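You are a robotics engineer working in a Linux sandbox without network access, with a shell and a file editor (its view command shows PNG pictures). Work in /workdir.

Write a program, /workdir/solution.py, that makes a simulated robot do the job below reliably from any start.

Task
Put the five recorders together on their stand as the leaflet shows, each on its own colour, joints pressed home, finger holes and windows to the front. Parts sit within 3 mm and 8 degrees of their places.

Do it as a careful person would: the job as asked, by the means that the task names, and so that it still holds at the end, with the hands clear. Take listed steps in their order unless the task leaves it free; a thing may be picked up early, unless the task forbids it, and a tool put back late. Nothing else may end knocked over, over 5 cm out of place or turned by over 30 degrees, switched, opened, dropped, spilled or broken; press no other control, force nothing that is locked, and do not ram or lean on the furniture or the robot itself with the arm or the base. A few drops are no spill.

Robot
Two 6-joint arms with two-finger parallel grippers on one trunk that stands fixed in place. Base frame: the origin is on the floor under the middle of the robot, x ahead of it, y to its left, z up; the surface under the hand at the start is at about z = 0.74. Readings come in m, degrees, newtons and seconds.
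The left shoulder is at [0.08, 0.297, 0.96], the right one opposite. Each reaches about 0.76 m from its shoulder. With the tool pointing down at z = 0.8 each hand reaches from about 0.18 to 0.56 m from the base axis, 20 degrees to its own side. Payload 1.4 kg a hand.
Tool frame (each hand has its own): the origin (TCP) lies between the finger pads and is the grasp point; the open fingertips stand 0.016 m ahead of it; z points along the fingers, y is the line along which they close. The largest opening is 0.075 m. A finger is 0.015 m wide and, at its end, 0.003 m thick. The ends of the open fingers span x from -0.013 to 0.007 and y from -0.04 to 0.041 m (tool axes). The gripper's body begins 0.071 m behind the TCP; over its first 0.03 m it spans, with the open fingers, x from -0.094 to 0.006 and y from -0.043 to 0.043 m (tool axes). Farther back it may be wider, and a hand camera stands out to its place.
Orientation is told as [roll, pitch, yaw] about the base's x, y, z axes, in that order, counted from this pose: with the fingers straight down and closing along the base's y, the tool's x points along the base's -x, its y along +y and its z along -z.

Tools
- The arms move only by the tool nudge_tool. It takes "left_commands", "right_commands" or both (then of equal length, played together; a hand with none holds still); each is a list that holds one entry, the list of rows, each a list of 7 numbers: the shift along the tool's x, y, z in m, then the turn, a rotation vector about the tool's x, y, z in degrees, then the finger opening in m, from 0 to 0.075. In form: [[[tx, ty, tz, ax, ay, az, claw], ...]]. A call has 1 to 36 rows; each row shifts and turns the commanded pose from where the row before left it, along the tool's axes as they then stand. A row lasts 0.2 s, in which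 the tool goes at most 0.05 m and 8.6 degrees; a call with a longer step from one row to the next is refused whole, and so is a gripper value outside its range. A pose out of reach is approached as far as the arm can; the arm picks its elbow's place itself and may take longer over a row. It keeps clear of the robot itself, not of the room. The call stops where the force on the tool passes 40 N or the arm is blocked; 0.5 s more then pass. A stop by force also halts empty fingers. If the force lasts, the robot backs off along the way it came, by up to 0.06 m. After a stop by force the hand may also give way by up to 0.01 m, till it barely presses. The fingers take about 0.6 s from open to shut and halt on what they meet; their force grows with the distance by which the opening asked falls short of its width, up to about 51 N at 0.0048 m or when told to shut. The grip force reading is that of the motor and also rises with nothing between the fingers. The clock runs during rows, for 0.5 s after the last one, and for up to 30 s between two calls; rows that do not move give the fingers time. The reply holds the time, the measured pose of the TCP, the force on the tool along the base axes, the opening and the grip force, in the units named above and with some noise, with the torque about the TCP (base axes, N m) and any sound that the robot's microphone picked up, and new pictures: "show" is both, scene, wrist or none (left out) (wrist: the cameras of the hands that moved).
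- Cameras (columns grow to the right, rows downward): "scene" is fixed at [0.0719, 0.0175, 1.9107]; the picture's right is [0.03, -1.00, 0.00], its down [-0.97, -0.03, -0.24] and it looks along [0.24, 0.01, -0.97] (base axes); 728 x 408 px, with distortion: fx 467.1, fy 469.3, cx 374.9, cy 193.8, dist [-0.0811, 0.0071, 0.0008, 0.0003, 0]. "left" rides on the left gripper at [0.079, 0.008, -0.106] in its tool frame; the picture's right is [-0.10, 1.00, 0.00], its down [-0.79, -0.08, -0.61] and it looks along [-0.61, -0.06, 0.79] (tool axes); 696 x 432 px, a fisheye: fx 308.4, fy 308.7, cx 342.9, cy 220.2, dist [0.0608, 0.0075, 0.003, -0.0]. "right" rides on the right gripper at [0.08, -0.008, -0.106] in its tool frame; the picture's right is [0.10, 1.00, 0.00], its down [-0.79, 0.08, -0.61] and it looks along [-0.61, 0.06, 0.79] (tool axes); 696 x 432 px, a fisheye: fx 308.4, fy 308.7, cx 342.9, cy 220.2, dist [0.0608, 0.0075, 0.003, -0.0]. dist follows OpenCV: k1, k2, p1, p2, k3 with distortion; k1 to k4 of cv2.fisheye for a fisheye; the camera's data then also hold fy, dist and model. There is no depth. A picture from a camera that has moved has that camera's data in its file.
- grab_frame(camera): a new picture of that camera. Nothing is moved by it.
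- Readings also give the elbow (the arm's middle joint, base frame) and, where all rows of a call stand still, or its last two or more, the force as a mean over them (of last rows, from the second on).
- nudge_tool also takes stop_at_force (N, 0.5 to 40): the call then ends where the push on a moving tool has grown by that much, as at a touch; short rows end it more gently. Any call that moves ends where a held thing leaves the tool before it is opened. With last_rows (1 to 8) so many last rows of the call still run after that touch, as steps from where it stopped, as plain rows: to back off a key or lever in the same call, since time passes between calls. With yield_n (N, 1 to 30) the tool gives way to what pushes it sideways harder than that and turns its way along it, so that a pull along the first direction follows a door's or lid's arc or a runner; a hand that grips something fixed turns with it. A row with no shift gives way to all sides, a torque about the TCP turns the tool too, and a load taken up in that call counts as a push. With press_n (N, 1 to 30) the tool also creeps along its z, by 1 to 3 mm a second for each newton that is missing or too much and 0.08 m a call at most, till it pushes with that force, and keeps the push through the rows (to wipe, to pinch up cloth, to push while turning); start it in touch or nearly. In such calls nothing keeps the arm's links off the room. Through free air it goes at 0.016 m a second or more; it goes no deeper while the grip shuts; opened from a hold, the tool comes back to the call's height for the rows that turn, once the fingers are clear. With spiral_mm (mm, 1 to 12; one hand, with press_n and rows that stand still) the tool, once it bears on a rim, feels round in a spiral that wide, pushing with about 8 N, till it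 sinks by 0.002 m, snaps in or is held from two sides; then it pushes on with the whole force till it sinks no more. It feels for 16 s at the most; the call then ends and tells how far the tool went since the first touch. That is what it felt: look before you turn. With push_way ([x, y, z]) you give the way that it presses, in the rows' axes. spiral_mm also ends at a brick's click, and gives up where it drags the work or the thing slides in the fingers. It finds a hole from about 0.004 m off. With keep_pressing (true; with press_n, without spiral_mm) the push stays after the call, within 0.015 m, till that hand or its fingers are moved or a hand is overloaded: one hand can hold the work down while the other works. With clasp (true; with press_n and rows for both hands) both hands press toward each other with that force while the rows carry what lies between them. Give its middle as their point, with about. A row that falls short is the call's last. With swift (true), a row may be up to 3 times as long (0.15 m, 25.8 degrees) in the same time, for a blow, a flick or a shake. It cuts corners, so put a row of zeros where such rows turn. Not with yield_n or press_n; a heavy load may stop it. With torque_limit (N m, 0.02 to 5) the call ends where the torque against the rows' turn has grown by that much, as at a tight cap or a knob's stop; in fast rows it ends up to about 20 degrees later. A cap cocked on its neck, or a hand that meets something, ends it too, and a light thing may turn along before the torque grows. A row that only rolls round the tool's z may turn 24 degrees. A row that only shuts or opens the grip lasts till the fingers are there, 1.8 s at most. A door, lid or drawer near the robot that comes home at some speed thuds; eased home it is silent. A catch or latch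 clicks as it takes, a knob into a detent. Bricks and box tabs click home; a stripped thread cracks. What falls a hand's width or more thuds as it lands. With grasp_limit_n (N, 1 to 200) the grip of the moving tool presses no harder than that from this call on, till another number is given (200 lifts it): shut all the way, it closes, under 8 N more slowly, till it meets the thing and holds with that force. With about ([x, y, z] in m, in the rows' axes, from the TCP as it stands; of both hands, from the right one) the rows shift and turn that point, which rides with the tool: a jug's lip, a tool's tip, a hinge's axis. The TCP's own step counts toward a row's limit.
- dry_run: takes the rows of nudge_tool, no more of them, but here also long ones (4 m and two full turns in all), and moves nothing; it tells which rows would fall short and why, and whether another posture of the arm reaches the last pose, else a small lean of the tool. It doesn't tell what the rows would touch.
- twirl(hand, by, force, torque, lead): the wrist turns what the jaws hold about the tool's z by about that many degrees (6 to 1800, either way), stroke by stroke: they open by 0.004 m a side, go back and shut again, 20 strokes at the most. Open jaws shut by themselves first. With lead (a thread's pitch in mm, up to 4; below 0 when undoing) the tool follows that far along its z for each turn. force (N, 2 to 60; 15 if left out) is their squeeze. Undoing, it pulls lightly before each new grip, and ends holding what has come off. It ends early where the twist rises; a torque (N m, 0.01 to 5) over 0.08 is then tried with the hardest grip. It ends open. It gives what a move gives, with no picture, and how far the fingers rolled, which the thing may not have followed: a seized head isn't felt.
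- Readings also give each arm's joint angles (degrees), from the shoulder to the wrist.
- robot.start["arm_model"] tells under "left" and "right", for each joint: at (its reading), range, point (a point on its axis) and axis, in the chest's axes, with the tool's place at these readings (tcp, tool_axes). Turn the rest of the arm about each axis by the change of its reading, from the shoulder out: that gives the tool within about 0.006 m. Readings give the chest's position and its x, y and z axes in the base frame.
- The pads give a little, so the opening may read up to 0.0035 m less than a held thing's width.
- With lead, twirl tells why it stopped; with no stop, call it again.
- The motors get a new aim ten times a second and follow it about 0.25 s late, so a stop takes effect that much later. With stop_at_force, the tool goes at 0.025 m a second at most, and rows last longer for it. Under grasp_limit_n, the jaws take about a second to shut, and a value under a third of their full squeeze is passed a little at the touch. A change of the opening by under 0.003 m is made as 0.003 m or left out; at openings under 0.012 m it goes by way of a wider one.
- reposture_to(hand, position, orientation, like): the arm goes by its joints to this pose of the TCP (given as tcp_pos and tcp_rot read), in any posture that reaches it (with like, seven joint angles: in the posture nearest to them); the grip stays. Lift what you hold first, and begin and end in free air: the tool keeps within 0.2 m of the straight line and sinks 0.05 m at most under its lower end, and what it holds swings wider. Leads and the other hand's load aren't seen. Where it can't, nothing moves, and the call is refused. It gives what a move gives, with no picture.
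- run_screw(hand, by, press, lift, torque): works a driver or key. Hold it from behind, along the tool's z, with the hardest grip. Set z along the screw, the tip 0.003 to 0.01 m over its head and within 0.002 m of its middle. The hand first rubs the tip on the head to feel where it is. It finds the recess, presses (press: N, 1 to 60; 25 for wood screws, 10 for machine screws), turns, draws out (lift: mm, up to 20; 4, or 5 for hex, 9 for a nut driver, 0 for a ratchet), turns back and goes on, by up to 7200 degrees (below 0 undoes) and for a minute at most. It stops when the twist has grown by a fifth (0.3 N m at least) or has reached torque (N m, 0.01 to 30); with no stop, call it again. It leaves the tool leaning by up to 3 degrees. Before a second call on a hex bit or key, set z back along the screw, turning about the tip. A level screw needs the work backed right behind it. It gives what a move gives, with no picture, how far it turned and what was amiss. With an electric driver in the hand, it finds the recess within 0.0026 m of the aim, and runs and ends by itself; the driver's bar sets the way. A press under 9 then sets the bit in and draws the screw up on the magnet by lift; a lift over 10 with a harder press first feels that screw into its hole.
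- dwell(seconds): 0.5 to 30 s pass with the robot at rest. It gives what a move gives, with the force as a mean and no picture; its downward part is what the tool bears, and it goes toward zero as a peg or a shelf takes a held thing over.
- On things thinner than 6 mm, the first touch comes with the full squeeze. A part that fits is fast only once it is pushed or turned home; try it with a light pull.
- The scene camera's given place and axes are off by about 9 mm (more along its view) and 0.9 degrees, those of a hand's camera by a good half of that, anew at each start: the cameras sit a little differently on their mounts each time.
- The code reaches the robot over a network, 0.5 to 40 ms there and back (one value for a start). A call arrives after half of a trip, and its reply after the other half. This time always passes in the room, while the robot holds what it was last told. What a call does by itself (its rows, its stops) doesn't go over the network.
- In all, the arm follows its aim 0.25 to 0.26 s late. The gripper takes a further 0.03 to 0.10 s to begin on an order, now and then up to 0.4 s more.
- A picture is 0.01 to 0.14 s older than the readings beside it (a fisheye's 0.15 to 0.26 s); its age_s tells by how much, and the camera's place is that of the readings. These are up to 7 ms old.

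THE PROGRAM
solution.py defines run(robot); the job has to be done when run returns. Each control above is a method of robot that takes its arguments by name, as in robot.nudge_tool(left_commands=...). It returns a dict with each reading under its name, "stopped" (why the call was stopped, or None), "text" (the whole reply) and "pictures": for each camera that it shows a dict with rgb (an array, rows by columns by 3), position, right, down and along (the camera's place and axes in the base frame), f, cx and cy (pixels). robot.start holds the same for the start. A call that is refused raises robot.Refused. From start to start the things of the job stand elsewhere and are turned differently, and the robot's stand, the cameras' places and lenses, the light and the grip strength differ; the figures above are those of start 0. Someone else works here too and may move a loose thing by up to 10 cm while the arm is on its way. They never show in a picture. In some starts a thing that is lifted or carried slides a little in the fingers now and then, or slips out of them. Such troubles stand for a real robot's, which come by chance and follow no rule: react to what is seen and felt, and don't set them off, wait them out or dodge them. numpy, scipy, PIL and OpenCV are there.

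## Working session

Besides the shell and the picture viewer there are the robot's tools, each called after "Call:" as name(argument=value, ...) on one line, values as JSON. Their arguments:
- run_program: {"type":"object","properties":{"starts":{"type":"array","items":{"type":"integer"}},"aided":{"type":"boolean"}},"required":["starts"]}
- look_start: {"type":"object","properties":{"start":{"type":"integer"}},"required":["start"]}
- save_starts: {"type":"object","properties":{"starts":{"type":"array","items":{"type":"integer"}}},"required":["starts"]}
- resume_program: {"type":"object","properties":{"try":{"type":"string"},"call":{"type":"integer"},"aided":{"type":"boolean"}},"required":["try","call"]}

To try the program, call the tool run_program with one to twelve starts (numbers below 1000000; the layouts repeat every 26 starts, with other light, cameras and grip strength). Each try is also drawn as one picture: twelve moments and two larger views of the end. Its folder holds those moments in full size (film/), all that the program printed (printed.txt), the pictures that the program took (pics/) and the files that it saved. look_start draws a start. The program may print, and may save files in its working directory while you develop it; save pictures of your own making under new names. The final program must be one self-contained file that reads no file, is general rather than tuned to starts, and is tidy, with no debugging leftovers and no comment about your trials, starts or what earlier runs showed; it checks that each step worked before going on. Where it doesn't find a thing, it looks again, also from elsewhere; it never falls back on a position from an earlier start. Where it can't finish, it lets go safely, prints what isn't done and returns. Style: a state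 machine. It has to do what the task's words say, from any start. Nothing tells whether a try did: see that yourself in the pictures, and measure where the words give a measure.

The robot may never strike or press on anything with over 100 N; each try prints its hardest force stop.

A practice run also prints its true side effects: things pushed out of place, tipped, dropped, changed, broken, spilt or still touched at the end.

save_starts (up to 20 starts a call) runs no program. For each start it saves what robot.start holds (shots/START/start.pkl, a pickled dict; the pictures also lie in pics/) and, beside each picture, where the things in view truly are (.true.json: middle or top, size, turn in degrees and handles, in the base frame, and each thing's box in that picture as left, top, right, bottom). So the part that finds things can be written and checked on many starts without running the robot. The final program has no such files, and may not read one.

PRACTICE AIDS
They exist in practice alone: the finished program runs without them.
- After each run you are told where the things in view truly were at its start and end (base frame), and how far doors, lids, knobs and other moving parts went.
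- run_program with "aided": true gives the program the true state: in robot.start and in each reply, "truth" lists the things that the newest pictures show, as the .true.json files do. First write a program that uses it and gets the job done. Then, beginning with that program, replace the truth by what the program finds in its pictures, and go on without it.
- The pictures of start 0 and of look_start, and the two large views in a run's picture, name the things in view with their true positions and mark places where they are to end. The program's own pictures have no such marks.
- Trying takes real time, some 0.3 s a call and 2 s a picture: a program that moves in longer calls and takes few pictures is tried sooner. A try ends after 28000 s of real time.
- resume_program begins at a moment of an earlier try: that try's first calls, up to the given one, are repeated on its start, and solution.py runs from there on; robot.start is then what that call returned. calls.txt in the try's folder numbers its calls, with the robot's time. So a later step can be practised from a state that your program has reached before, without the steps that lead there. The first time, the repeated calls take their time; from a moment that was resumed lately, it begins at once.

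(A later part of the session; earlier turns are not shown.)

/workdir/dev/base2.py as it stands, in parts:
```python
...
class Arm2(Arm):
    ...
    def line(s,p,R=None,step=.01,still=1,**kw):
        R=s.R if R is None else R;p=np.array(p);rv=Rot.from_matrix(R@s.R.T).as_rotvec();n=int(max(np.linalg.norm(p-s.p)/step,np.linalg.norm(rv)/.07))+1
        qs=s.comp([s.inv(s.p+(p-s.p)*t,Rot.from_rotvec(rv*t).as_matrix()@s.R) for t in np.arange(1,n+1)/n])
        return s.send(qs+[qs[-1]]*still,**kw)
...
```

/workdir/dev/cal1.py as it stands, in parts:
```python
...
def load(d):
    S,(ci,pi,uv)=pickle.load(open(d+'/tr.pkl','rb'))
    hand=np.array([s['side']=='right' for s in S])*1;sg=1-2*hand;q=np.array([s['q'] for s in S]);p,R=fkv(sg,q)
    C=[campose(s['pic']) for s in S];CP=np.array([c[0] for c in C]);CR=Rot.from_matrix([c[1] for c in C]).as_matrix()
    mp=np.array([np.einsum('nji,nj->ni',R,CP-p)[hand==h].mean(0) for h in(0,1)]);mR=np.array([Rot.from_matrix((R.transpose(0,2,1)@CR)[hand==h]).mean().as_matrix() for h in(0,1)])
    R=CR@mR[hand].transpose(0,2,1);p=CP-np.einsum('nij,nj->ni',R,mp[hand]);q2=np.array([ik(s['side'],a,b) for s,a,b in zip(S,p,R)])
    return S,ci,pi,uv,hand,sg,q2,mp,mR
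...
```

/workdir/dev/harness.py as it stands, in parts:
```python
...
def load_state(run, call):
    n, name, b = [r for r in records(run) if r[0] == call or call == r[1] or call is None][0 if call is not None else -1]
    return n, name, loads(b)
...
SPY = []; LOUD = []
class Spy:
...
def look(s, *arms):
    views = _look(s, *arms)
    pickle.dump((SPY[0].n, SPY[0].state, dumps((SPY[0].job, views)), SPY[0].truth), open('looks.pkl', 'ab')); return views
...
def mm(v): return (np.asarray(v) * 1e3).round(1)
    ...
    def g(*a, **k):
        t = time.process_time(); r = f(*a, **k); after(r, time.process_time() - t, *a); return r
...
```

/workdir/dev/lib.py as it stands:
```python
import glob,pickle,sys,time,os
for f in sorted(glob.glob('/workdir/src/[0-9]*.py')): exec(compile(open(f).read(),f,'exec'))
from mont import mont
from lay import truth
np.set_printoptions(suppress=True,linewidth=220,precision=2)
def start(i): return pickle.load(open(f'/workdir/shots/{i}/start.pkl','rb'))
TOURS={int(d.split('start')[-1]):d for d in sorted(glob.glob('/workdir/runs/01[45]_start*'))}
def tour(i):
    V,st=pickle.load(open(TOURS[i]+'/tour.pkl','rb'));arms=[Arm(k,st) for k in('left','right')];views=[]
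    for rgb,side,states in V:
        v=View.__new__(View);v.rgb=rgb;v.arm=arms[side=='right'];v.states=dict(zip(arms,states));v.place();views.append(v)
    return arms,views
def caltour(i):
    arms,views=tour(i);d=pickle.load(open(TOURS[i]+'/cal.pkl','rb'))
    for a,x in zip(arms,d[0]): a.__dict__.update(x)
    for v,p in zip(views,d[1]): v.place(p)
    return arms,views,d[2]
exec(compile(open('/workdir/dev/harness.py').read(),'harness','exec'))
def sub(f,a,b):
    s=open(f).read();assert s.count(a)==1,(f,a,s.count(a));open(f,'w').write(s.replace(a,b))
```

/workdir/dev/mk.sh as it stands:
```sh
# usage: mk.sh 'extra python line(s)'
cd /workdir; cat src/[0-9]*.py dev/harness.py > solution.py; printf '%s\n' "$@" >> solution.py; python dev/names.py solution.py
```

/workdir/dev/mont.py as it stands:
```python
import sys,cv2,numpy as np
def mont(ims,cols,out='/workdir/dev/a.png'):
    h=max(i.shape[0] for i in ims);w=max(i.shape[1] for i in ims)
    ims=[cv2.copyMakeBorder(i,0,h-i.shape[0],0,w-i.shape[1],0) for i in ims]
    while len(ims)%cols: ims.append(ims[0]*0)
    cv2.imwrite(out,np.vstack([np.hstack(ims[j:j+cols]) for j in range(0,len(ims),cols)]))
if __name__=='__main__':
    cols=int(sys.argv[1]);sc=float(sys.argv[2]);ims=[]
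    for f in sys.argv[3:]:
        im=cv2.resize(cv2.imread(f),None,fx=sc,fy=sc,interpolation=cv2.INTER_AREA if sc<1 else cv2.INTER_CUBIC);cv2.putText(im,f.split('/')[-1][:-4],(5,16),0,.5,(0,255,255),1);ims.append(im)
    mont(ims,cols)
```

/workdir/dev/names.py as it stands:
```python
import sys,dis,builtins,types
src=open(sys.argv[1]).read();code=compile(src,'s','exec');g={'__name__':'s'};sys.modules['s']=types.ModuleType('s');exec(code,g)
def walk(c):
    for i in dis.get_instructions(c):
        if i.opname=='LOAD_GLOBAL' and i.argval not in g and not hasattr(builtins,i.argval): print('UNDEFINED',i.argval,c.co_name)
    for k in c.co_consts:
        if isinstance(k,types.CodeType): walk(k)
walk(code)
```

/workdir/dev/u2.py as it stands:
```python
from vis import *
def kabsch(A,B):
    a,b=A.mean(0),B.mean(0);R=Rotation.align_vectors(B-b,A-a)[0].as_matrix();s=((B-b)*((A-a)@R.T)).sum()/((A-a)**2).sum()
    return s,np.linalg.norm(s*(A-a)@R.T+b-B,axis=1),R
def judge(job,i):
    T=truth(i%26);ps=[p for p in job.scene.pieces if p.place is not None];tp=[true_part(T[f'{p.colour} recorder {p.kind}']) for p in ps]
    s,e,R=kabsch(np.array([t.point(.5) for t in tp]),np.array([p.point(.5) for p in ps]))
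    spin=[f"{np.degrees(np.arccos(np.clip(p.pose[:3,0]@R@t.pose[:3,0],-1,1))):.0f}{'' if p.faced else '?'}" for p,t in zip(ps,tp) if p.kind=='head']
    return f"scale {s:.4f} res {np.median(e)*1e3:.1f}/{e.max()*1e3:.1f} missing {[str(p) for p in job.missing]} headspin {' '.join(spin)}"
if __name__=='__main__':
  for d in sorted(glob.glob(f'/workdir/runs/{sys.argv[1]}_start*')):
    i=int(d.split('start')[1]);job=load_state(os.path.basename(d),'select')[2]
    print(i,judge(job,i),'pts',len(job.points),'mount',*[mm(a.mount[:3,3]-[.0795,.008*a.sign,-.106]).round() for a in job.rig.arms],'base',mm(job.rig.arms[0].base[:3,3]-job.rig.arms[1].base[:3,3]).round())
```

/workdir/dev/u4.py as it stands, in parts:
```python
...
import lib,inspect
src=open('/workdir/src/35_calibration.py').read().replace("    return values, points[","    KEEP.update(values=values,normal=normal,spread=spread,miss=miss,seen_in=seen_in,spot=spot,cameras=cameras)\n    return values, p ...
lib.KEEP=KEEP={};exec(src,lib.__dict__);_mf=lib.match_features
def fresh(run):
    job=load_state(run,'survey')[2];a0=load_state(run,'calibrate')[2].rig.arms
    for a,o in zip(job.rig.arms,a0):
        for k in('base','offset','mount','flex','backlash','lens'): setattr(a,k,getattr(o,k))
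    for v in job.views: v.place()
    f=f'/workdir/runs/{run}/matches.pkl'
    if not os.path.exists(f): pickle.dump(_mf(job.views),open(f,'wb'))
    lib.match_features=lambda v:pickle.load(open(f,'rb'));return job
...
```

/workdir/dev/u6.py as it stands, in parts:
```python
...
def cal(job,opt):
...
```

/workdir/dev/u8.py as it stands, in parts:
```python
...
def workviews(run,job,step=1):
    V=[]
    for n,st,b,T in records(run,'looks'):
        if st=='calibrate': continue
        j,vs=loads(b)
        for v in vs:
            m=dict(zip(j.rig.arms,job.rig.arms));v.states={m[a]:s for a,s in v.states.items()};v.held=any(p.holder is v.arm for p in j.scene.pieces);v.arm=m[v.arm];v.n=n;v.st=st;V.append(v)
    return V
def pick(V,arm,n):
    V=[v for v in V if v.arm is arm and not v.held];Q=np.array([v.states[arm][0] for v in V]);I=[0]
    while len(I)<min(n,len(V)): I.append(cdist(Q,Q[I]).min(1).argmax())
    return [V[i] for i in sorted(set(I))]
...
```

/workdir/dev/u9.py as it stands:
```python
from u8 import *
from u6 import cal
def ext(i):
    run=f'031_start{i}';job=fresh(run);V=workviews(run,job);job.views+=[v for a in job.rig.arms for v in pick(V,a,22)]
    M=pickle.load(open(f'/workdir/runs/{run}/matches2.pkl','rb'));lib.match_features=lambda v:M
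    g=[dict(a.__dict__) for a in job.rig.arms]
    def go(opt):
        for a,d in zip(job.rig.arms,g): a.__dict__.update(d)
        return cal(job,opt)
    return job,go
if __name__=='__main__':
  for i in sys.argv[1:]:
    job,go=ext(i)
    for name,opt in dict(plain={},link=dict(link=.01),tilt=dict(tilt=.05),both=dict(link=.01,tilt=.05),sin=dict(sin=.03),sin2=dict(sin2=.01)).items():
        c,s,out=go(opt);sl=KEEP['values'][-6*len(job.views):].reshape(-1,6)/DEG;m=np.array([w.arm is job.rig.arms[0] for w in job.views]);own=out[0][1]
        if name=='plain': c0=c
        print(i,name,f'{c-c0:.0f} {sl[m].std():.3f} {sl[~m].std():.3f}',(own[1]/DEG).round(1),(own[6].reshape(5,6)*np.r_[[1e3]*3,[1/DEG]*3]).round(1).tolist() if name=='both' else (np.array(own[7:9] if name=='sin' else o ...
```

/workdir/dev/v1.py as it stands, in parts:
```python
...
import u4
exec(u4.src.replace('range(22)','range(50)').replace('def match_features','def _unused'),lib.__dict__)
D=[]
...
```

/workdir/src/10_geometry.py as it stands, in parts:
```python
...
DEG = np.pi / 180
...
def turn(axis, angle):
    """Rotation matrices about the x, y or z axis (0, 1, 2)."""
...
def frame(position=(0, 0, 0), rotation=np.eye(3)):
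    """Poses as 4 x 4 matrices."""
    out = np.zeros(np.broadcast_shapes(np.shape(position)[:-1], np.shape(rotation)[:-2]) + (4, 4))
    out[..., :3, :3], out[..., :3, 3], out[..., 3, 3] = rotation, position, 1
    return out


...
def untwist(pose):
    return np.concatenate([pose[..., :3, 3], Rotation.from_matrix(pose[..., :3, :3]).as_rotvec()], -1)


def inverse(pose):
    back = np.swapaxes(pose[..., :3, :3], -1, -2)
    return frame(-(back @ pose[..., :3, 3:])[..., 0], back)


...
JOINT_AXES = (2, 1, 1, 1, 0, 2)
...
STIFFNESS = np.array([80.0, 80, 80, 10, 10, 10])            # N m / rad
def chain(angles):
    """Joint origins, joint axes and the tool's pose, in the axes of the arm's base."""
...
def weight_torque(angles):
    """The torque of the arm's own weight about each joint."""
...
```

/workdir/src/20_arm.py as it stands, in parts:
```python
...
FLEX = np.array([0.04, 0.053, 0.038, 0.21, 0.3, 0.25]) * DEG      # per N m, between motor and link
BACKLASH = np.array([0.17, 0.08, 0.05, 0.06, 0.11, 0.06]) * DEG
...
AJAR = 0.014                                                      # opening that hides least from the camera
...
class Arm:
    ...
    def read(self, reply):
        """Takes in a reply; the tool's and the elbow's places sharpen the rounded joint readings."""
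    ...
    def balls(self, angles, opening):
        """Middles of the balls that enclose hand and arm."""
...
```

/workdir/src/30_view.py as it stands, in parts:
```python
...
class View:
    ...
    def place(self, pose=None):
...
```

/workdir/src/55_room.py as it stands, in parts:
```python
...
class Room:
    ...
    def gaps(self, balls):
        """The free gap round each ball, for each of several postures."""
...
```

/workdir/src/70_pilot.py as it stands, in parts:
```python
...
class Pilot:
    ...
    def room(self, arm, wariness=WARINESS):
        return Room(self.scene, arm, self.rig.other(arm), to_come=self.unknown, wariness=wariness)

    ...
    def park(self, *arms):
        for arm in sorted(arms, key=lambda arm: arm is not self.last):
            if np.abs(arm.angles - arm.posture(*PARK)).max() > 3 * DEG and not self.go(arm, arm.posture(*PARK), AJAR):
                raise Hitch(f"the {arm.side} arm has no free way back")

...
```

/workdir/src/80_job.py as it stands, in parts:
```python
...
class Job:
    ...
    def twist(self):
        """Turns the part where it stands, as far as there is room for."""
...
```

```bash
cd /workdir/dev && cat > v5.py <<'E'
# free camera poses (weak slips) -> store poses + information matrix for quick model tests
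from u9 import *
import u4
exec(u4.src.replace('range(22)','range(40)').replace('def match_features','def _unused').replace('KEEP.update(','KEEP.update(Hc=(by_camera.T @ by_camera - tie @ slack @ tie.T).toarray(),gc=by_camera.T @ gaps - tie @ (slack @ pull),P=poses,L=lenses,'),lib.__dict__)
for i in sys.argv[1:]:
    job,go=ext(i);go(dict(slip=.15));K=KEEP;a0=load_state(f'031_start{i}','calibrate')[2].rig.arms
    side=np.array([job.rig.arms.index(v.arm) for v in job.views]);R,TQ=(np.array([v.states[v.arm][k] for v in job.views]) for k in(0,1))
    pickle.dump(dict(H=K['Hc'],g=K['gc'],P=K['P'],L=K['L'],side=side,R=R,TQ=TQ,mount=[a.mount for a in a0],lens=[a.lens for a in a0]),open(f'info{i}.pkl','wb'))
E
python v5.py 24 16 7; cat > v6.py <<'E'
from lib import *
def solve(d,model,sp,slip=.025):
    sp=np.r_[[.004]*3,[.01]*3,[.05]*6,[.006]*3,[.01]*3,.3*FLEX,.4*BACKLASH,[4.]*4,.01,.002,.001,sp];m=len(sp);S=np.r_[sp,sp,[slip*DEG]*d['R'].size];side=d['side']
    def f(v):
        P=np.zeros_like(d['P']);L=np.zeros_like(d['L']);sl=v[2*m:].reshape(-1,6)
        for k in(0,1):
            o=np.split(v[k*m:][:m],[6,12,18,24,30,37]);s=side==k;tq=d['TQ'][s]
            P[s]=frame((.06,.3-.6*k,.96))@twist(o[0])@model(d['R'][s]+sl[s],o[1],-(FLEX+o[3])*tq-(BACKLASH+o[4])*np.tanh(tq/.1),tq,o[6])@d['mount'][k]@twist(o[2]);L[s]=d['lens'][k]+o[5]
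        return np.hstack([untwist(inverse(d['P'])@P),L-d['L']]).ravel()
    v=np.zeros(len(S))
    for it in range(5):
        r=f(v);J=np.zeros((len(r),len(v)))
        for j in range(2*m): J[:,j]=(f(v+1e-6*np.eye(len(v))[j])-r)/1e-6
        for j in range(6):
            e=np.zeros(len(v));e[2*m+j::6]=1e-6;c=((f(v+e)-r)/1e-6).reshape(-1,13)
            for n in range(len(c)): J[13*n:13*n+13,2*m+6*n+j]=c[n]
        N=J.T@d['H']@J+np.diag(S**-2.);v=v-np.linalg.solve(N,J.T@(d['H']@r+d['g'])+v/S**2)
    r=f(v);c=r@d['H']@r+2*r@d['g']+((v/S)**2).sum()+np.linalg.slogdet(S[:,None]*N*S)[1]
    return c,[np.split(v[k*m:][:m],[6,12,18,24,30,37]) for k in(0,1)],[v[2*m:].reshape(-1,6)[side==k].std()/DEG for k in(0,1)]
plain=lambda q,off,sh,tq,p:chain(q+off+sh)[2]
def pivot(q,off,sh,tq,p):
    o,ax,T=chain(q+off+sh);w=(ax*off[:,None])[:,3:].sum(1);return frame(np.cross(w,T[:,:3,:3]@p))@T
def pivot3(q,off,sh,tq,p):
    o,ax,T=chain(q+off+sh);return frame(np.cross(ax[:,3],T[:,:3,:3]@p))@T
def couple(q,off,sh,tq,p): return chain(q+off+sh+(q-[0,0,1.5,1,0,0])@p.reshape(6,6))[2]
def tcouple(q,off,sh,tq,p): return chain(q+off+sh+tq/[1,5,5,1,.5,.2]@p.reshape(6,6))[2]
M=dict(plain=(plain,[]),pivot=(pivot,[.1]*3),pivot3=(pivot3,[.01]*3),couple=(couple,[.003]*36),tcouple=(tcouple,[.002]*36))
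if __name__=='__main__':
  for i in sys.argv[1:]:
    d=pickle.load(open(f'info{i}.pkl','rb'))
    for name,(mo,sp) in M.items():
        c,o,s=solve(d,mo,sp)
        if name=='plain': c0=c
        print(i,name,f'{c-c0:.0f} {s[0]:.3f} {s[1]:.3f}',(o[0][1]/DEG).round(1),*[mm(x[6]) for x in o if len(sp)<9])
E
time python v6.py 24 16
```

```text
24 plain 0 0.064 0.020 [ 0.8 -0.4  0.1  5.  -1.8 -0.8] [] []
24 pivot -12 0.062 0.020 [ 0.9 -0.5  0.3  5.1 -1.8 -0.8] [-7.4 -2.3 -7.2] [-4.8 -1.9  6.8]
24 pivot3 18 0.063 0.020 [ 1.  -0.6  0.2  5.1 -1.8 -0.8] [-0.4 -0.  -0.9] [-0.1  0.   0.1]
24 couple -556 0.047 0.019 [ 0.9 -0.1 -0.4  5.  -1.6 -0.8]
24 tcouple -513 0.051 0.017 [ 1.2  0.  -0.5  5.5 -1.7 -0.9]
16 plain 0 0.055 0.040 [-0.9 -0.2 -0.3  6.2 -0.1 -1.4] [] []
16 pivot -79 0.055 0.036 [-0.3 -0.2 -0.3  6.3 -0.1 -1.4] [ 0.9  4.7 -2.8] [-11.9  14.2   2. ]
16 pivot3 -74 0.055 0.037 [-0.5 -0.2 -0.3  6.3 -0.1 -1.4] [ 0.1  0.5 -0.3] [-0.7  1.1  0.6]
16 couple -786 0.043 0.032 [ 0.2  0.7 -1.5  6.7  0.1 -1.4]
16 tcouple -624 0.044 0.032 [ 0.2 -0.2 -0.2  6.1 -0.  -1.3]
real	0m3.320s
user	0m6.278s
sys	0m0.116s
```

```bash
cd /workdir/dev && cat > v7.py <<'E'
from v6 import *
import v6
s=open('v6.py').read().split("plain=lambda")[0].replace("[slip*DEG]*d['R'].size","np.concatenate([slip*DEG if k==0 else [.025*DEG]*6 for k in d['side']])").replace("[v[2*m:].reshape(-1,6)[side==k].std()/DEG for k in(0,1)]","v[2*m:].reshape(-1,6)[side==0]/DEG");exec(s)
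for i in sys.argv[1:]:
    d=pickle.load(open(f'info{i}.pkl','rb'));cur=np.full(6,.025);c0=solve(d,plain,[],cur)[0]
    for r in range(4):
        cs=[solve(d,plain,[],np.where(np.arange(6)==j,.3,cur))[0]-c0 for j in range(6)];print(i,np.round(cs));cur[np.argmin(cs)]=.3
    sl=solve(d,plain,[],cur)[2]
    if i=='24':
      for q,t,x in zip(d['R'][d['side']==0],d['TQ'][d['side']==0],sl):
        if abs(x).max()>.2: print((q/DEG).round().astype(int),((t+weight_torque(q))/STIFFNESS/DEG).round(1),(x*100).round().astype(int))
E
time python v7.py 24 16
```

```text
24 [-476. -665. -588. -677. -783. -385.]
24 [ -966.  -919.  -946. -1165.  -783.  -963.]
24 [-1451. -1257. -1246. -1165. -1165. -1434.]
24 [-1451. -1550. -1545. -1451. -1451. -1522.]
[ 73   0 107  53  47  84] [ 0.1 -0.  -0.1  0.2  0.1  0.1] [ 12  -7   0   1 -28  -1]
[60 10 88 74 19 99] [-0.5  1.2 -1.3  1.  -0.9  0.6] [ -6  -1   0 -10 -20   0]
[34 39 44 60 39 72] [-0.4  1.3 -0.6 -1.3  0.9 -0.7] [ -3 -10   0   4 -28   2]
[ 19  23  79  65  49 104] [-0.4 -2.2  1.2 -1.3  0.7  0.7] [-15   9   0 -32 -24   1]
[-22  33  46  77 -20 -48] [-0.5  1.4 -0.9 -0.8 -1.1 -0.9] [ 24 -31   1  59  23  -5]
[ -23    7   93   70  -29 -101] [-0.6 -1.8  1.  -1.  -1.  -0.6] [-18   6   0 -33  -1   1]
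[-29   1  98  76  -8 -68] [-0.6 -1.5  1.   0.9  0.8  0.6] [ -6  13   0 -38   8   2]
[-74 -34 130  65 -48 -77] [-0.7 -0.5  0.9 -1.1 -1.1 -0.4] [ 10 -41  -1  27  38  -2]
[-62 -40 131  52 -20  -6] [-0.4 -0.7  1.2  0.9  0.9  0.9] [12 15  0  6 26  1]
[-14 -46 129  71  17  53] [ 1.  -0.3 -1.3  1.1  1.3  1. ] [-13  33   1 -11   3   0]
[49  4 95 74  7 18] [ 0.2  1.  -1.2  0.9 -1.1 -0.9] [-11  -4   0  -7 -26  -1]
[ -40    9  129   45  -27 -106] [-0.8  1.4  0.4 -0.7 -1.1 -0.8] [-20 -15   0   2  -4   2]
[ 14  12 104  39  35 100] [-0.4  1.1  1.  -1.   0.9  0.6] [-10   9  -1 -22 -12  -2]
[-36  24  97  53  44  11] [-0.4  1.4 -1.   0.8  0.9 -0.6] [ 6  2  0  9 21  0]
[-33 -17 152 -13  36  99] [-0.4 -0.9  1.  -1.5  0.9  0.6] [ 16  26   1 -14  18   2]
[  12    4  138    5   40 -105] [-0.3  1.2  0.6 -0.7  1.2 -0.4] [ -1   4  -1 -21  15  -1]
[  8  -9 140  24  58 -16] [-0.4  0.7  0.6 -0.7  1.2 -0.3] [-14  19   0 -28   3   0]
[-22  59  42  72  38  89] [-0.3  1.6 -0.8  0.7  1.1  0.6] [26  3  0  6  3  0]
[-19 -24 139  21  -7  20] [-0.6 -0.9  1.  -1.3 -0.9  0.4] [  3  21   0 -10   9  -1]
[-29  26 145 -70  35 -17] [-0.4  1.1  0.6 -0.8  1.  -0.7] [  9 -25  -1  30  35   0]
[-42  36 118 -33  13 -92] [-0.5  1.6  0.7 -1.   0.9 -0.8] [-15 -25   1  29 -25   1]
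[-67  73  71 -55 -65  86] [ 0.4  1.9 -1.6 -0.7 -0.8  0.8] [  1   3  -1 -37  -6  -1]
[37 62 60 54 66 54] [-0.5  1.9 -1.2 -0.4  1.2  0.7] [ -4 -14   0   1 -24   0]
[  8  73  40  65  37 -76] [-0.2 -2.2  0.4 -0.7  0.8 -0.3] [ 55  39   1 132 -27   0]
[ 24   9 151 -29  -5  -5] [-0.2  1.2  0.8 -1.3 -0.6 -0.5] [-25 -12   2  14 -19   0]
16 [-469. -173. -115. -260. -448. -432.]
16 [-469. -635. -598. -712. -769. -978.]
16 [ -978. -1227. -1216. -1352. -1191.  -978.]
16 [-1352. -1476. -1478. -1352. -1481. -1352.]
real	0m11.385s
user	0m22.116s
sys	0m0.168s
```

```bash
cd /workdir/dev && cat > v8.py <<'E'
from v6 import *
def wrot(q,off,sh,tq,p):
    T=chain(q+off+sh)[2];T[:,:3,:3]=Rotation.from_rotvec(p[:3]).as_matrix()@T[:,:3,:3];return T
def aff(q,off,sh,tq,p):
    T=chain(q+off+sh)[2];T[:,:3,3]+=T[:,:3,3]@p.reshape(3,3);return T
def lrot(q,off,sh,tq,p):
    q=q+off+sh;T=chain(q)[2];R=np.eye(3);w=np.zeros((len(q),3))+p[:3]
    for j in range(5): R=R@turn(JOINT_AXES[j],q[:,j]);w=w+R@p[3*j+3:3*j+6]
    T[:,:3,:3]=Rotation.from_rotvec(w).as_matrix()@T[:,:3,:3];return T
def sag(q,off,sh,tq,p):
    T=chain(q+off+sh)[2];g=T[:,2,:3];return T@twist(np.c_[g@p[:9].reshape(3,3)*.2,g@p[9:].reshape(3,3)])
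M=dict(plain=(plain,[]),wrot=(wrot,[.02]*3),aff=(aff,[.02]*9),lrot=(lrot,[.02]*18),sag=(sag,[.02]*18))
for i in sys.argv[1:]:
    d=pickle.load(open(f'info{i}.pkl','rb'))
    for name,(mo,sp) in M.items():
        c,o,s=solve(d,mo,sp)
        if name=='plain': c0=c
        print(i,name,f'{c-c0:.0f} {s[0]:.3f} {s[1]:.3f}',(o[0][1]/DEG).round(1),*[mm(x[6]).round().astype(int) for x in o[:1+(len(sp)<9)]])
E
time python v8.py 24 16
```

```text
24 plain 0 0.064 0.020 [ 0.8 -0.4  0.1  5.  -1.8 -0.8] [] []
24 wrot -24 0.063 0.020 [ 0.8 -0.3  0.2  4.9 -1.7 -0.8] [2 5 0] [-1  0  0]
24 aff -142 0.059 0.019 [ 0.9 -0.4  0.2  5.  -1.7 -1. ] [-22   5   5   1 -18  -4  -1   0 -14]
24 lrot -44 0.060 0.020 [ 1.2 -0.4  0.2  4.9 -1.7 -1.2] [ 0  3 -2  0  1 -2 -1  1  0 -2  1  1 -1  1 -2 -1 -2 10]
24 sag -9 0.059 0.020 [ 0.4 -0.4  0.1  5.  -1.7 -1. ] [-8  8  5  1  3  0 -1  1  7  0  0 -1  1  1  1 -2 -2 -3]
16 plain 0 0.055 0.040 [-0.9 -0.2 -0.3  6.2 -0.1 -1.4] [] []
16 wrot -96 0.054 0.039 [-1.1  0.  -0.2  6.  -0.1 -1.5] [0 8 0] [1 1 1]
16 aff -304 0.050 0.038 [-0.4 -0.3 -0.2  6.2 -0.1 -1.4] [-26   3   5   2 -22   0  -6  -8 -35]
16 lrot -83 0.053 0.038 [-1.1  0.4 -0.3  6.2 -0.1 -2.1] [ 3 12 -1 -1 -2 -1 -2 -2  0 -2 -2  0 -1 -2 -1 -1  0 13]
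16 sag -116 0.053 0.037 [-0.5 -0.  -0.3  6.1 -0.1 -1.3] [-4 -1 -3  9 -2 -1  2  0 -2 -3 -4  3  0  0  3  0 -4  0]
real	0m2.799s
user	0m5.356s
sys	0m0.068s
```

```bash
cd /workdir/dev && cat > v9.py <<'E'
from u9 import *
import u4
exec(u4.src.replace('range(22)','range(30)').replace('def match_features','def _unused').replace('KEEP.update(','KEEP.update(res=shown-pixels,pix=pixels,depth=np.linalg.norm(local,axis=1),'),lib.__dict__)
job,go=ext(sys.argv[1]);go(dict(slip=.003));K=KEEP;ims=[]
L=[n for n,v in enumerate(job.views) if v.arm is job.rig.arms[0] and (K['seen_in']==n).sum()>60]
L=sorted(L,key=lambda n:-np.median(K['miss'][K['seen_in']==n]))[:6]
for n in L:
    im=job.views[n].rgb.copy();m=K['seen_in']==n
    for p,r in zip(K['pix'][m],K['res'][m]): cv2.line(im,p.astype(int).tolist(),(p+np.clip(r,-4,4)*15).astype(int).tolist(),(255,0,0),1);cv2.circle(im,p.astype(int).tolist(),1,(0,255,0),-1)
    cv2.putText(im,f"{n} {np.median(K['miss'][m]):.2f} {(job.views[n].states[job.rig.arms[0]][0]/DEG).round().astype(int)}",(5,420),0,.6,(255,255,0),2);ims.append(im)
cv2.imwrite('a.png',np.vstack([np.hstack(ims[i:i+2]) for i in(0,2,4)])[...,::-1])
E
python v9.py 24
```

```text
(no output)
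```

View /workdir/dev/a.png

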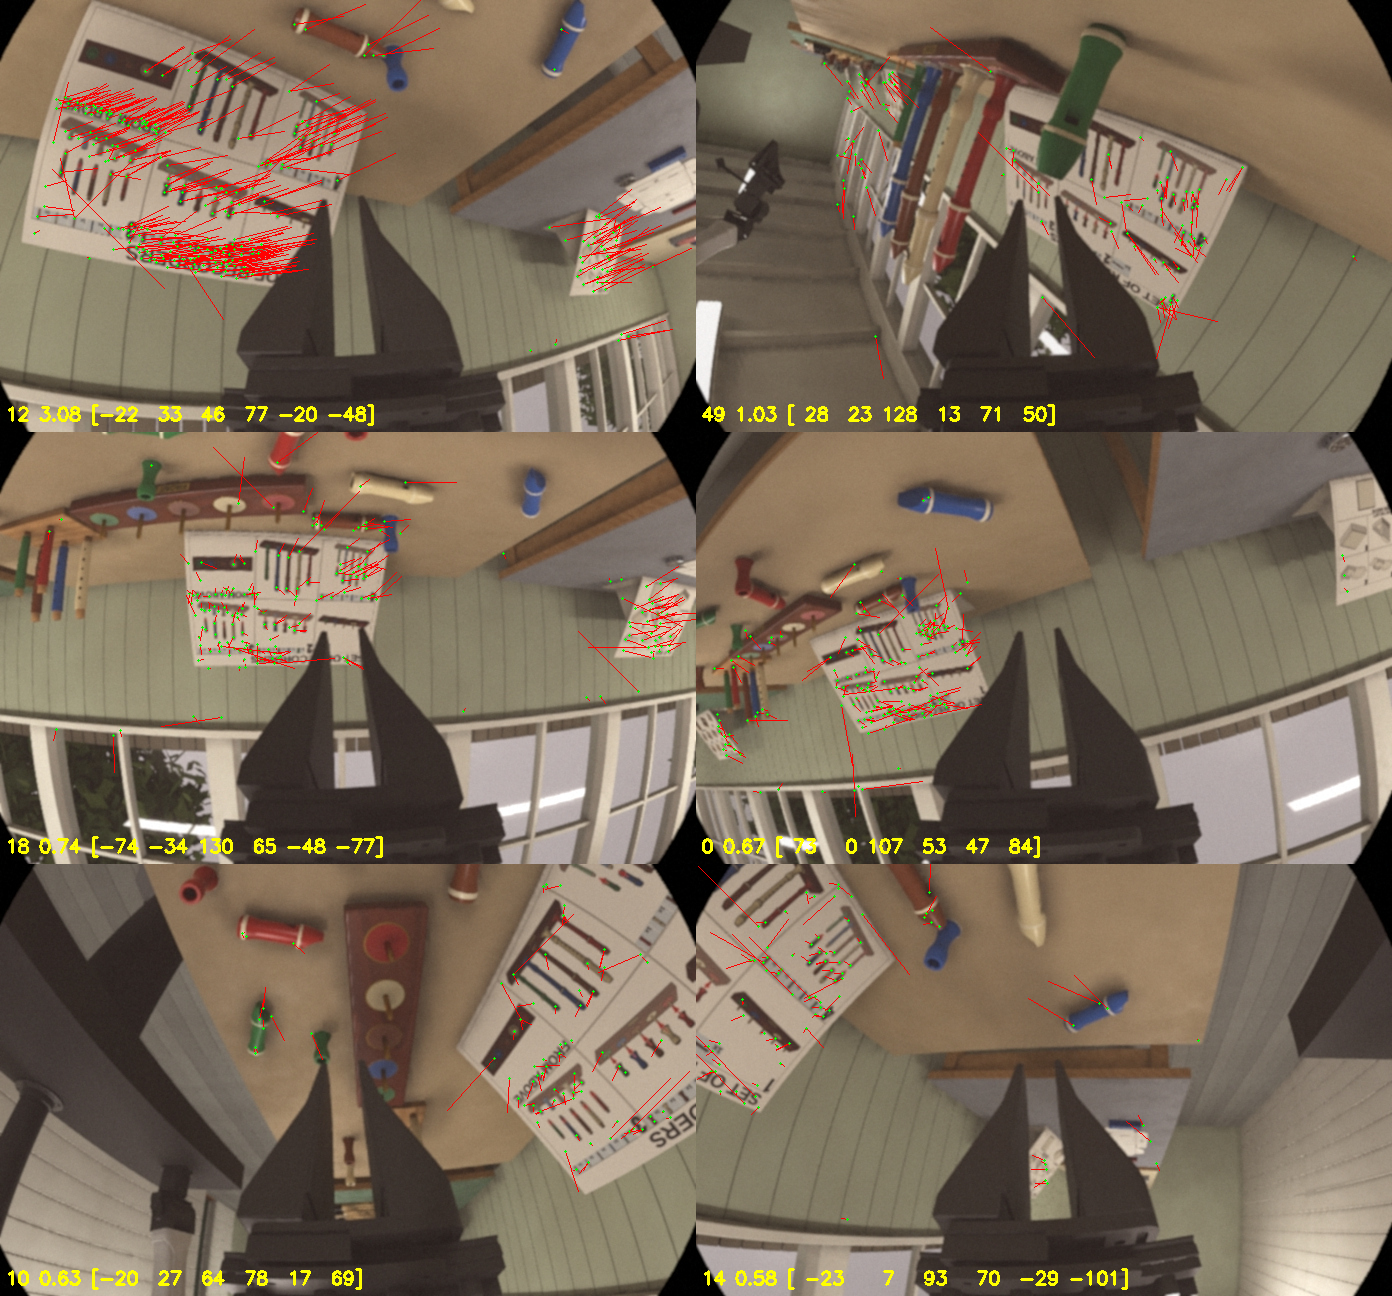

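```bash
cd /workdir/dev && cat > w1.py <<'E'
from v6 import *
def jac(q):
    o,ax,T=chain(q);return np.swapaxes(np.cross(ax,T[:,None,:3,3]-o),1,2),np.swapaxes(ax,1,2),T
def mk(kind,W,lam=0.):
    W=np.array(W,float)
    def f(q,off,sh,tq,p):
        Jv,Jw,T=jac(q);J=Jw if kind=='w' else Jv;P=(W[:,None]*np.swapaxes(J,1,2))@np.linalg.inv(J*W@np.swapaxes(J,1,2)+lam**2*np.eye(3))
        e={'a':lambda:J@off*p[0],'w':lambda:J@off*p[0],'c':lambda:p+0*q[:,:3],'t':lambda:T[:,:3,:3]@p}[kind]()
        return chain(q+off+sh-(P@e[...,None])[...,0])[2]
    return f
if __name__=='__main__':
  M=dict(plain=(plain,[]))
  for n,W in dict(six=[1]*6,three=[1,1,1,0,0,0]).items():
    M['a'+n]=(mk('a',W),[.5]);M['c'+n]=(mk('c',W),[.02]*3);M['t'+n]=(mk('t',W),[.02]*3)
  M['wsix']=(mk('w',[1]*6),[.5]);M['wwrist']=(mk('w',[0,0,0,1,1,1]),[.5])
  for i in sys.argv[1:]:
    d=pickle.load(open(f'info{i}.pkl','rb'))
    for name,(mo,sp) in M.items():
        c,o,s=solve(d,mo,sp)
        if name=='plain': c0=c
        print(i,name,f'{c-c0:.0f} {s[0]:.3f} {s[1]:.3f}',(o[0][1]/DEG).round(1),*[mm(x[6]).round().astype(int) for x in o[:1+(len(sp)<9)]])
E
time python w1.py 24 16
```

```text
24 plain 0 0.064 0.020 [ 0.8 -0.4  0.1  5.  -1.8 -0.8] [] []
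24 asix 2017 0.063 0.020 [-1.5 -0.3  0.1  5.  -1.7 -0.8] [-3] [-43]
24 csix -40 0.062 0.020 [ 1.  -0.4  0.1  5.  -1.8 -0.8] [1 0 1] [0 0 0]
24 tsix 20 0.063 0.020 [ 0.9 -0.3  0.1  5.1 -1.8 -0.8] [0 0 0] [0 0 0]
24 athree -119 0.062 0.020 [ 0.9 -0.9  0.2  5.3 -1.8 -1. ] [78] [-46]
24 cthree -130 0.060 0.020 [ 1.  -0.9  0.2  4.8 -1.8 -0.9] [0 1 2] [0 0 0]
24 tthree 36 0.064 0.019 [ 1.  -0.4  0.2  5.  -1.8 -0.8] [0 0 0] [0 0 0]
24 wsix -90 0.061 0.020 [ 2.8  0.1  0.7  5.6 -2.3 -1.4] [251] [-1]
24 wwrist 14 0.064 0.020 [ 0.8 -0.4  0.1  5.  -1.8 -0.8] [-4] [15]
16 plain 0 0.055 0.040 [-0.9 -0.2 -0.3  6.2 -0.1 -1.4] [] []
16 asix -5 0.055 0.040 [ 1.4 -0.1 -0.3  6.  -0.1 -1.4] [-50] [-55]
16 csix -43 0.054 0.039 [-1.1 -0.2 -0.3  6.2 -0.1 -1.4] [0 0 0] [0 0 0]
16 tsix -34 0.053 0.038 [-0.6 -0.1 -0.3  6.3 -0.1 -1.4] [1 0 1] [0 0 0]
16 athree 13 0.055 0.040 [-0.9 -0.2 -0.3  6.2 -0.1 -1.3] [4] [-20]
16 cthree -48 0.053 0.039 [-0.9 -0.2 -0.2  6.2 -0.1 -1.4] [0 1 0] [0 0 0]
16 tthree -45 0.054 0.038 [-0.7 -0.  -0.3  6.2 -0.1 -1.4] [0 0 0] [0 0 0]
16 wsix 132077 0.053 0.040 [-3.4 -0.1 -0.3  6.2 -0.1 -0.7] [39] [-1]
16 wwrist 155450 0.055 0.040 [ 0.  -0.2 -0.3  3.6 -0.  -0.8] [-571] [-555]
real	0m5.454s
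user	0m10.657s
sys	0m0.060s
```

```bash
cd /workdir/dev && cat > w2.py <<'E'
from v6 import *
for i in sys.argv[1:]:
    d=pickle.load(open(f'info{i}.pkl','rb'));c0=solve(d,plain,[])[0];o=[]
    for N in (1,2,3,4,5,6,7,8,9,10,12,14,20):
        c,_,s=solve(d,lambda q,off,sh,tq,p:chain(q+off+sh+p[:6]*np.sin(N*q)+p[6:]*np.cos(N*q))[2],[.004]*12);o.append(f'{N}:{c-c0:.0f}/{s[0]:.3f}')
    print(i,*o)
E
time python w2.py 24 16 7
```

```text
24 1:-463/0.054 2:-466/0.053 3:-519/0.051 4:-394/0.054 5:-234/0.058 6:-102/0.060 7:-111/0.060 8:-43/0.062 9:-68/0.062 10:-39/0.062 12:-186/0.057 14:-84/0.059 20:-11/0.061
16 1:-313/0.050 2:-352/0.049 3:-292/0.051 4:-173/0.054 5:-161/0.052 6:-63/0.052 7:-67/0.053 8:-100/0.052 9:-125/0.052 10:-100/0.053 12:-29/0.053 14:-33/0.053 20:-137/0.051
7 1:-140/0.027 2:-103/0.028 3:-68/0.029 4:-2/0.030 5:27/0.031 6:6/0.030 7:24/0.030 8:52/0.030 9:31/0.029 10:44/0.031 12:22/0.030 14:34/0.029 20:66/0.031
real	0m10.409s
user	0m20.365s
sys	0m0.092s
```

```bash
cd /workdir && cat > dev/sweep.py <<'E'
BASE=np.array([-25,0,80,65,-20,-45.])
SW={0:range(-75,50,15),1:range(-30,26,8),2:range(25,125,10),3:range(-10,85,10),4:range(-70,71,20),5:range(-105,106,30)}
def poses(job):
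    arm=job.rig.arms[0];room=job.pilot.room(arm)
    for j,vals in SW.items():
        for v in vals:
            q=BASE.copy();q[j]=v
            if j==2: q[1]=20
            if j==3: q[1],q[2]=-10,115
            q*=DEG
            if room.gaps(room.balls(q[None],AJAR)).min()>.025: yield j,q
def PREP(job,state):
    arm=job.rig.arms[0];job.pilot.park(job.rig.arms[1])
    for j,q in list(poses(job)):
        SPY[0].state=f'j{j}';SPY[0].job=job
        if job.pilot.go(arm,q,AJAR): job.rig.look(arm)
E
cd dev; python - <<'E'
from lib import *
exec(open('sweep.py').read())
n,_,job=load_state('031_start24','select');print(n,Counter(j for j,q in poses(job)))
E
cd ..; sh dev/mk.sh "$(cat dev/sweep.py)" 'RESUME=("031_start24","select")'; sed -n 28,33p runs/031_start24/calls.txt | cut -c1-100
```

```text
30 Counter({2: 10, 3: 10, 0: 9, 4: 8, 5: 8, 1: 7})
28 52.3 s nudge_tool
29 56.5 s nudge_tool
30 57.2 s nudge_tool
31 87.4 s nudge_tool
32 90.7 s nudge_tool
33 91.5 s nudge_tool
```

Call:
resume_program(try="031_start24", call=30, aided=true)

```text
start 24: the program ran to its end; ended at 208 s after 105 calls; force stops 0; side effects: none; picture: runs/032_start24/film.png
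truly, at the start (base frame, m): red recorder foot middle [0.316, 0.19, 0.765], turned 114.0 degrees; cream recorder foot middle [0.423, -0.57, 0.773], turned -13.0 degrees; brown recorder foot middle [0.428, -0.412, 0.773], turned -154.0 degrees; blue recorder foot middle [0.587, 0.284, 0.773], turned -29.0 degrees; green recorder foot middle [0.409, -0.062, 0.765], turned -173.0 degrees; red recorder body middle [0.5, -0.324, 0.817], turned -76.0 degrees; red recorder head middle [0.385, 0.117, 0.753], turned 161.0 degrees; cream recorder body middle [0.569, -0.29, 0.835], turned -113.0 degrees; cream recorder head middle [0.468, 0.262, 0.755], turned -102.0 degrees; brown recorder body middle [0.573, -0.42, 0.835], turned -68.0 degrees; brown recorder head middle [0.584, 0.207, 0.755], turned -93.0 degrees; blue recorder body middle [0.571, -0.355, 0.835], turned -98.0 degrees; blue recorder head middle [0.428, 0.471, 0.755], turned 32.0 degrees; green recorder body middle [0.502, -0.39, 0.817], turned -60.0 degrees; green recorder head middle [0.322, -0.025, 0.753], turned -112.0 degrees; drying board middle [0.536, -0.356, 0.762], turned -88.0 degrees
truly, at the end (base frame, m): red recorder foot middle [0.316, 0.19, 0.765], turned 114.0 degrees; cream recorder foot middle [0.423, -0.57, 0.773], turned -13.0 degrees; brown recorder foot middle [0.428, -0.412, 0.773], turned -154.0 degrees; blue recorder foot middle [0.587, 0.284, 0.773], turned -29.0 degrees; green recorder foot middle [0.409, -0.062, 0.765], turned -173.0 degrees; red recorder body middle [0.5, -0.324, 0.817], turned -76.0 degrees; red recorder head middle [0.385, 0.117, 0.753], turned 161.0 degrees; cream recorder body middle [0.569, -0.29, 0.835], turned -113.0 degrees; cream recorder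 head middle [0.468, 0.262, 0.755], turned -102.0 degrees; brown recorder body middle [0.573, -0.42, 0.835], turned -68.0 degrees; brown recorder head middle [0.584, 0.207, 0.755], turned -93.0 degrees; blue recorder body middle [0.571, -0.355, 0.835], turned -98.0 degrees; blue recorder head middle [0.428, 0.471, 0.755], turned 32.0 degrees; green recorder body middle [0.502, -0.39, 0.817], turned -60.0 degrees; green recorder head middle [0.322, -0.025, 0.753], turned -112.0 degrees; recorder leaflet middle [0.757, 0.084, 0.873], turned -101.0 degrees
calls 135 real 109 wait 108 cpu 1 MB 100
```

```bash
cd /workdir/dev && rm -rf ../runs/032*/pics ../runs/032*/film; cat > w3.py <<'E'
from u9 import *
from u4 import _mf
import u4
exec(u4.src.replace('range(22)','range(40)').replace('def match_features','def _unused').replace('KEEP.update(','KEEP.update(Hc=(by_camera.T @ by_camera - tie @ slack @ tie.T).toarray(),gc=by_camera.T @ gaps - tie @ (slack @ pull),P=poses,L=lenses,'),lib.__dict__)
run='031_start24';job=fresh(run);job.views+=pick(workviews(run,job),job.rig.arms[1],15)+workviews('032_start24',job)
for v in job.views: v.place()
M=_mf(job.views);lib.match_features=lambda v:M
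cal(job,dict(slip=.2));K=KEEP;a0=load_state(run,'calibrate')[2].rig.arms
side=np.array([job.rig.arms.index(v.arm) for v in job.views]);R,TQ=(np.array([v.states[v.arm][k] for v in job.views]) for k in(0,1))
pickle.dump(dict(H=K['Hc'],g=K['gc'],P=K['P'],L=K['L'],side=side,R=R,TQ=TQ,mount=[a.mount for a in a0],lens=[a.lens for a in a0],st=[v.__dict__.get('st','') for v in job.views],cnt=np.bincount(K['seen_in'][K['miss']<1],minlength=len(R))),open('infoS.pkl','wb'))
E
python w3.py; cat > w4.py <<'E'
from v6 import *
import matplotlib
E
python w4.py 2>&1 | tail -1; cat > w4.py <<'E'
from v6 import *
d=pickle.load(open('infoS.pkl','rb'));c,o,s=solve(d,plain,[],.1);o=o[0];print(s,(o[1]/DEG).round(1))
q=d['R']+o[1]-(FLEX+o[3])*d['TQ']-(BACKLASH+o[4])*np.tanh(d['TQ']/.1);P=frame((.06,.3,.96))@twist(o[0])@chain(q)[2]@d['mount'][0]@twist(o[2])
E=np.c_[(d['P']-P)[:,:3,3]*1e3,Rotation.from_matrix(d['P'][:,:3,:3]@np.swapaxes(P[:,:3,:3],1,2)).as_rotvec()/DEG*100]
E=(E.reshape(-1,2,3)@turn(2,q[:,0])).reshape(-1,6)
for j in range(6):
    m=(np.array(d['st'])==f'j{j}')&(d['cnt']>50);print(j,(d['R'][m,j]/DEG).round().astype(int))
    for r in range(3): print('   ',E[m,r].round(1),E[m,3+r].round().astype(int))
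E
python w4.py
```

```text
ModuleNotFoundError: No module named 'matplotlib'Traceback (most recent call last):
  File "/workdir/dev/w3.py", line 8, in <module>
    cal(job,dict(slip=.2));K=KEEP;a0=load_state(run,'calibrate')[2].rig.arms
    ~~~^^^^^^^^^^^^^^^^^^^
  File "/workdir/dev/u6.py", line 24, in cal
    return cost+ld,v[2*m:].reshape(-1,2,6).std(0).mean(1)/DEG,out
                   ~~~~~~~~~~~~~~~^^^^^^^^
ValueError: cannot reshape array of size 570 into shape (2,6)
Traceback (most recent call last):
  File "/workdir/dev/w4.py", line 2, in <module>
    d=pickle.load(open('infoS.pkl','rb'));c,o,s=solve(d,plain,[],.1);o=o[0];print(s,(o[1]/DEG).round(1))
                  ~~~~^^^^^^^^^^^^^^^^^^
FileNotFoundError: [Errno 2] No such file or directory: 'infoS.pkl'
```

```bash
cd /workdir/dev && sed -i 's|v\[2\*m:\].reshape(-1,2,6).std(0).mean(1)/DEG|[0,0]|' u6.py && python w3.py && python w4.py
```

```text
[np.float64(0.08463896303131194), np.float64(0.03804160188396884)] [ 0.6  0.1 -0.3  5.2 -1.8 -0.9]
0 [-76 -61 -46 -31 -16  -1  14  30  45]
    [-0.4  0.   0.4  0.5  0.5  0.7  0.2  0.6 -0.4] [-10  -3  10   9   0  -6  -4   3  10]
    [-0.1  0.3  0.4 -0.  -0.3 -0.8 -0.2 -0.4 -0.6] [ 10   7  -2  -8 -11 -16 -14  -7   8]
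    [-0.3  0.5  0.4  0.7  0.   0.5  0.8 -0.2 -0.2] [-13  -9   3  -3  -4   3   7   7  -1]
1 [-30 -22 -14  -6   2  10  18]
    [1.  0.6 0.3 0.5 0.4 0.1 0.2] [-8 -1 -6  6 13  2  9]
    [-0.   0.7 -0.3 -0.3  0.1 -0.3 -0.1] [ -6 -11  -8 -13 -10  -6  -6]
    [0.1 0.2 0.4 0.4 0.6 0.9 1.1] [ -8  21 -10  -4 -10 -15 -10]
2 [ 25  37  47  56  66  76  87  96 106 117]
    [-2.5  0.5  0.5  0.5  0.3  0.3  0.1  0.2  0.  -0.4] [-7 -2 -4  1  0  3 -2 -1  0  3]
    [ 0.3 -0.4 -0.1 -0.1 -0.1 -0.2 -0.1 -0.2  0.4  0.6] [ 10  -6   2  -3  -5   1   0   5 -17 -28]
    [ 0.9  0.1 -0.4 -0.2 -0.  -0.1  0.6  0.2  0.8  0.1] [ 16  -2 -13  -7  -7  -6  -7  -3   1 -11]
3 [-17  -7   3  13  23  33  43  53  63  74]
    [ 0.3  0.2  0.1 -0.   0.2  0.3  0.5  0.7  0.7  1.1] [-9  1 -1  2  2  2  1  5  0 -2]
    [ 0.5 -0.1  0.4  0.5  0.2  0.2  0.1  0.4  0.2  0.2] [  2  -1   3  -1  -4  -3   8  -1  -8 -17]
    [ 0.2 -0.2 -0.5 -0.4 -0.7 -0.6  0.   0.1 -0.1  0.3] [  4  -7  -6 -10  -5  -3  -6   0   3   5]
4 [-69 -48 -28  -8  12  32  52  72]
    [0.  0.2 0.5 0.2 0.6 0.3 0.4 0.4] [ 7  6  7  1  4  1  8 24]
    [-0.8 -0.2 -0.3  0.1 -0.   0.1 -0.6 -1.2] [-19  -5  -6  -8 -11 -12 -16 -14]
    [ 0.7  0.5  0.7 -0.1 -0.2 -0.4 -0.1 -0. ] [-9 -6 -3 -7  0 -8 -6 -9]
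5 [-104  -74  -44  -14   16   46   76  106]
    [0.2 0.5 0.6 0.6 0.3 0.4 0.3 0.2] [ 8  5  6 -3 -1 -2 -3  1]
    [ 0.3 -0.   0.   0.2 -0.   0.2  0.3  0.5] [-13   0  -9  -3   0  -1   3   2]
    [ 1.  -0.1 -0.2 -0.2 -0.  -0.2 -0.3 -0.2] [-5 -1 -7  3 -1 -3 -1  4]
```

```bash
cd /workdir/dev && cat > w5.py <<'E'
from v6 import *
def mk(fe):
    def f(q,off,sh,tq,p):
        g=weight_torque(q);return chain(q+off+sh+p*fe(q,(tq+g)/STIFFNESS,g,tq,off))[2]
    return f
F=dict(lead=lambda q,l,g,t,o:l/DEG,tlead=lambda q,l,g,t,o:np.tanh(l/DEG/.2),tg=lambda q,l,g,t,o:np.tanh(g/.1),sharp=lambda q,l,g,t,o:np.tanh(t/.02),soft=lambda q,l,g,t,o:np.tanh(t/.5),
 gtrue=lambda q,l,g,t,o:(weight_torque(q+o)-g)/.05,g2=lambda q,l,g,t,o:(g/[1,8,5,1,1,.3])**2,lead2=lambda q,l,g,t,o:(l/DEG)**2)
for i in sys.argv[1:]:
    d=pickle.load(open(f'info{i}.pkl','rb'));c0,_,s=solve(d,plain,[]);print(i,np.round(s,3).tolist())
    for n,fe in F.items():
        c,o,s=solve(d,mk(fe),[.004]*6);print(f'  {n}:{c-c0:.0f}/{s[0]:.3f}',(o[0][6]/DEG*100).round(),(o[1][6]/DEG*100).round())
E
time python w5.py S 16
```

```text
S [0.046, 0.019]
  lead:-75/0.045 [-6. -5.  2. -2.  1.  3.] [-3. -1.  3.  4.  3. -1.]
  tlead:-67/0.045 [-17.  -5.  -1.  -2.  -0.  -3.] [ 3. -1.  5.  5.  3.  0.]
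  tg:-7/0.046 [ 0. -8. -0. 10.  2.  0.] [ 0. -1. -0.  9.  4.  0.]
  sharp:-43/0.045 [ 22.   8.   0. -15.   4.  -5.] [-2.  0.  0. -2. -1. -1.]
  soft:-2/0.046 [ -9.  12.   0. -14.  -7.   9.] [-1.  4. -1. -5. -2. -3.]
  gtrue:-23/0.045 [ 0.  8. -1. -6.  6.  0.] [  0.  10.   2. -12.  17.   0.]
  g2:-73/0.046 [  0. -17.   0.  -4.  -5.   0.] [ 0. -5. 11.  5. -3.  0.]
  lead2:15/0.046 [-7.  4. -4.  1.  3. -0.] [-17.   0.   1.  -1.  -5.  -2.]
16 [0.055, 0.04]
  lead:-8/0.054 [ 3. -3.  4. -3.  3.  1.] [-6. -1. -1.  5.  3.  1.]
  tlead:-85/0.051 [-30.  -4.  -0.  -3.   7.   0.] [-2. -0.  5.  4.  2.  2.]
  tg:-57/0.054 [  0.  -1.  -0. -17.   9.   0.] [  0. -10.  -0.  45.   5.   0.]
  sharp:-18/0.054 [20. -0.  0.  2.  3. -0.] [-10.  10.   0.  -7.   2.   4.]
  soft:-48/0.053 [-21.  -2.   0. -18. -33.  -1.] [-3.  9.  0.  7. -4.  4.]
  gtrue:-77/0.054 [  0. -11.   7.   0.  12.   0.] [  0. -15.  -7.   8.   9.   0.]
  g2:-60/0.054 [  0. -11.  10.  -8.  48.   0.] [  0.   1. -11.   3. -19.   0.]
  lead2:-162/0.050 [-34.  -1.   3.   1.  -4.  10.] [ 1. -3.  0.  4.  5. -2.]
real	0m9.104s
user	0m17.512s
sys	0m0.084s
```

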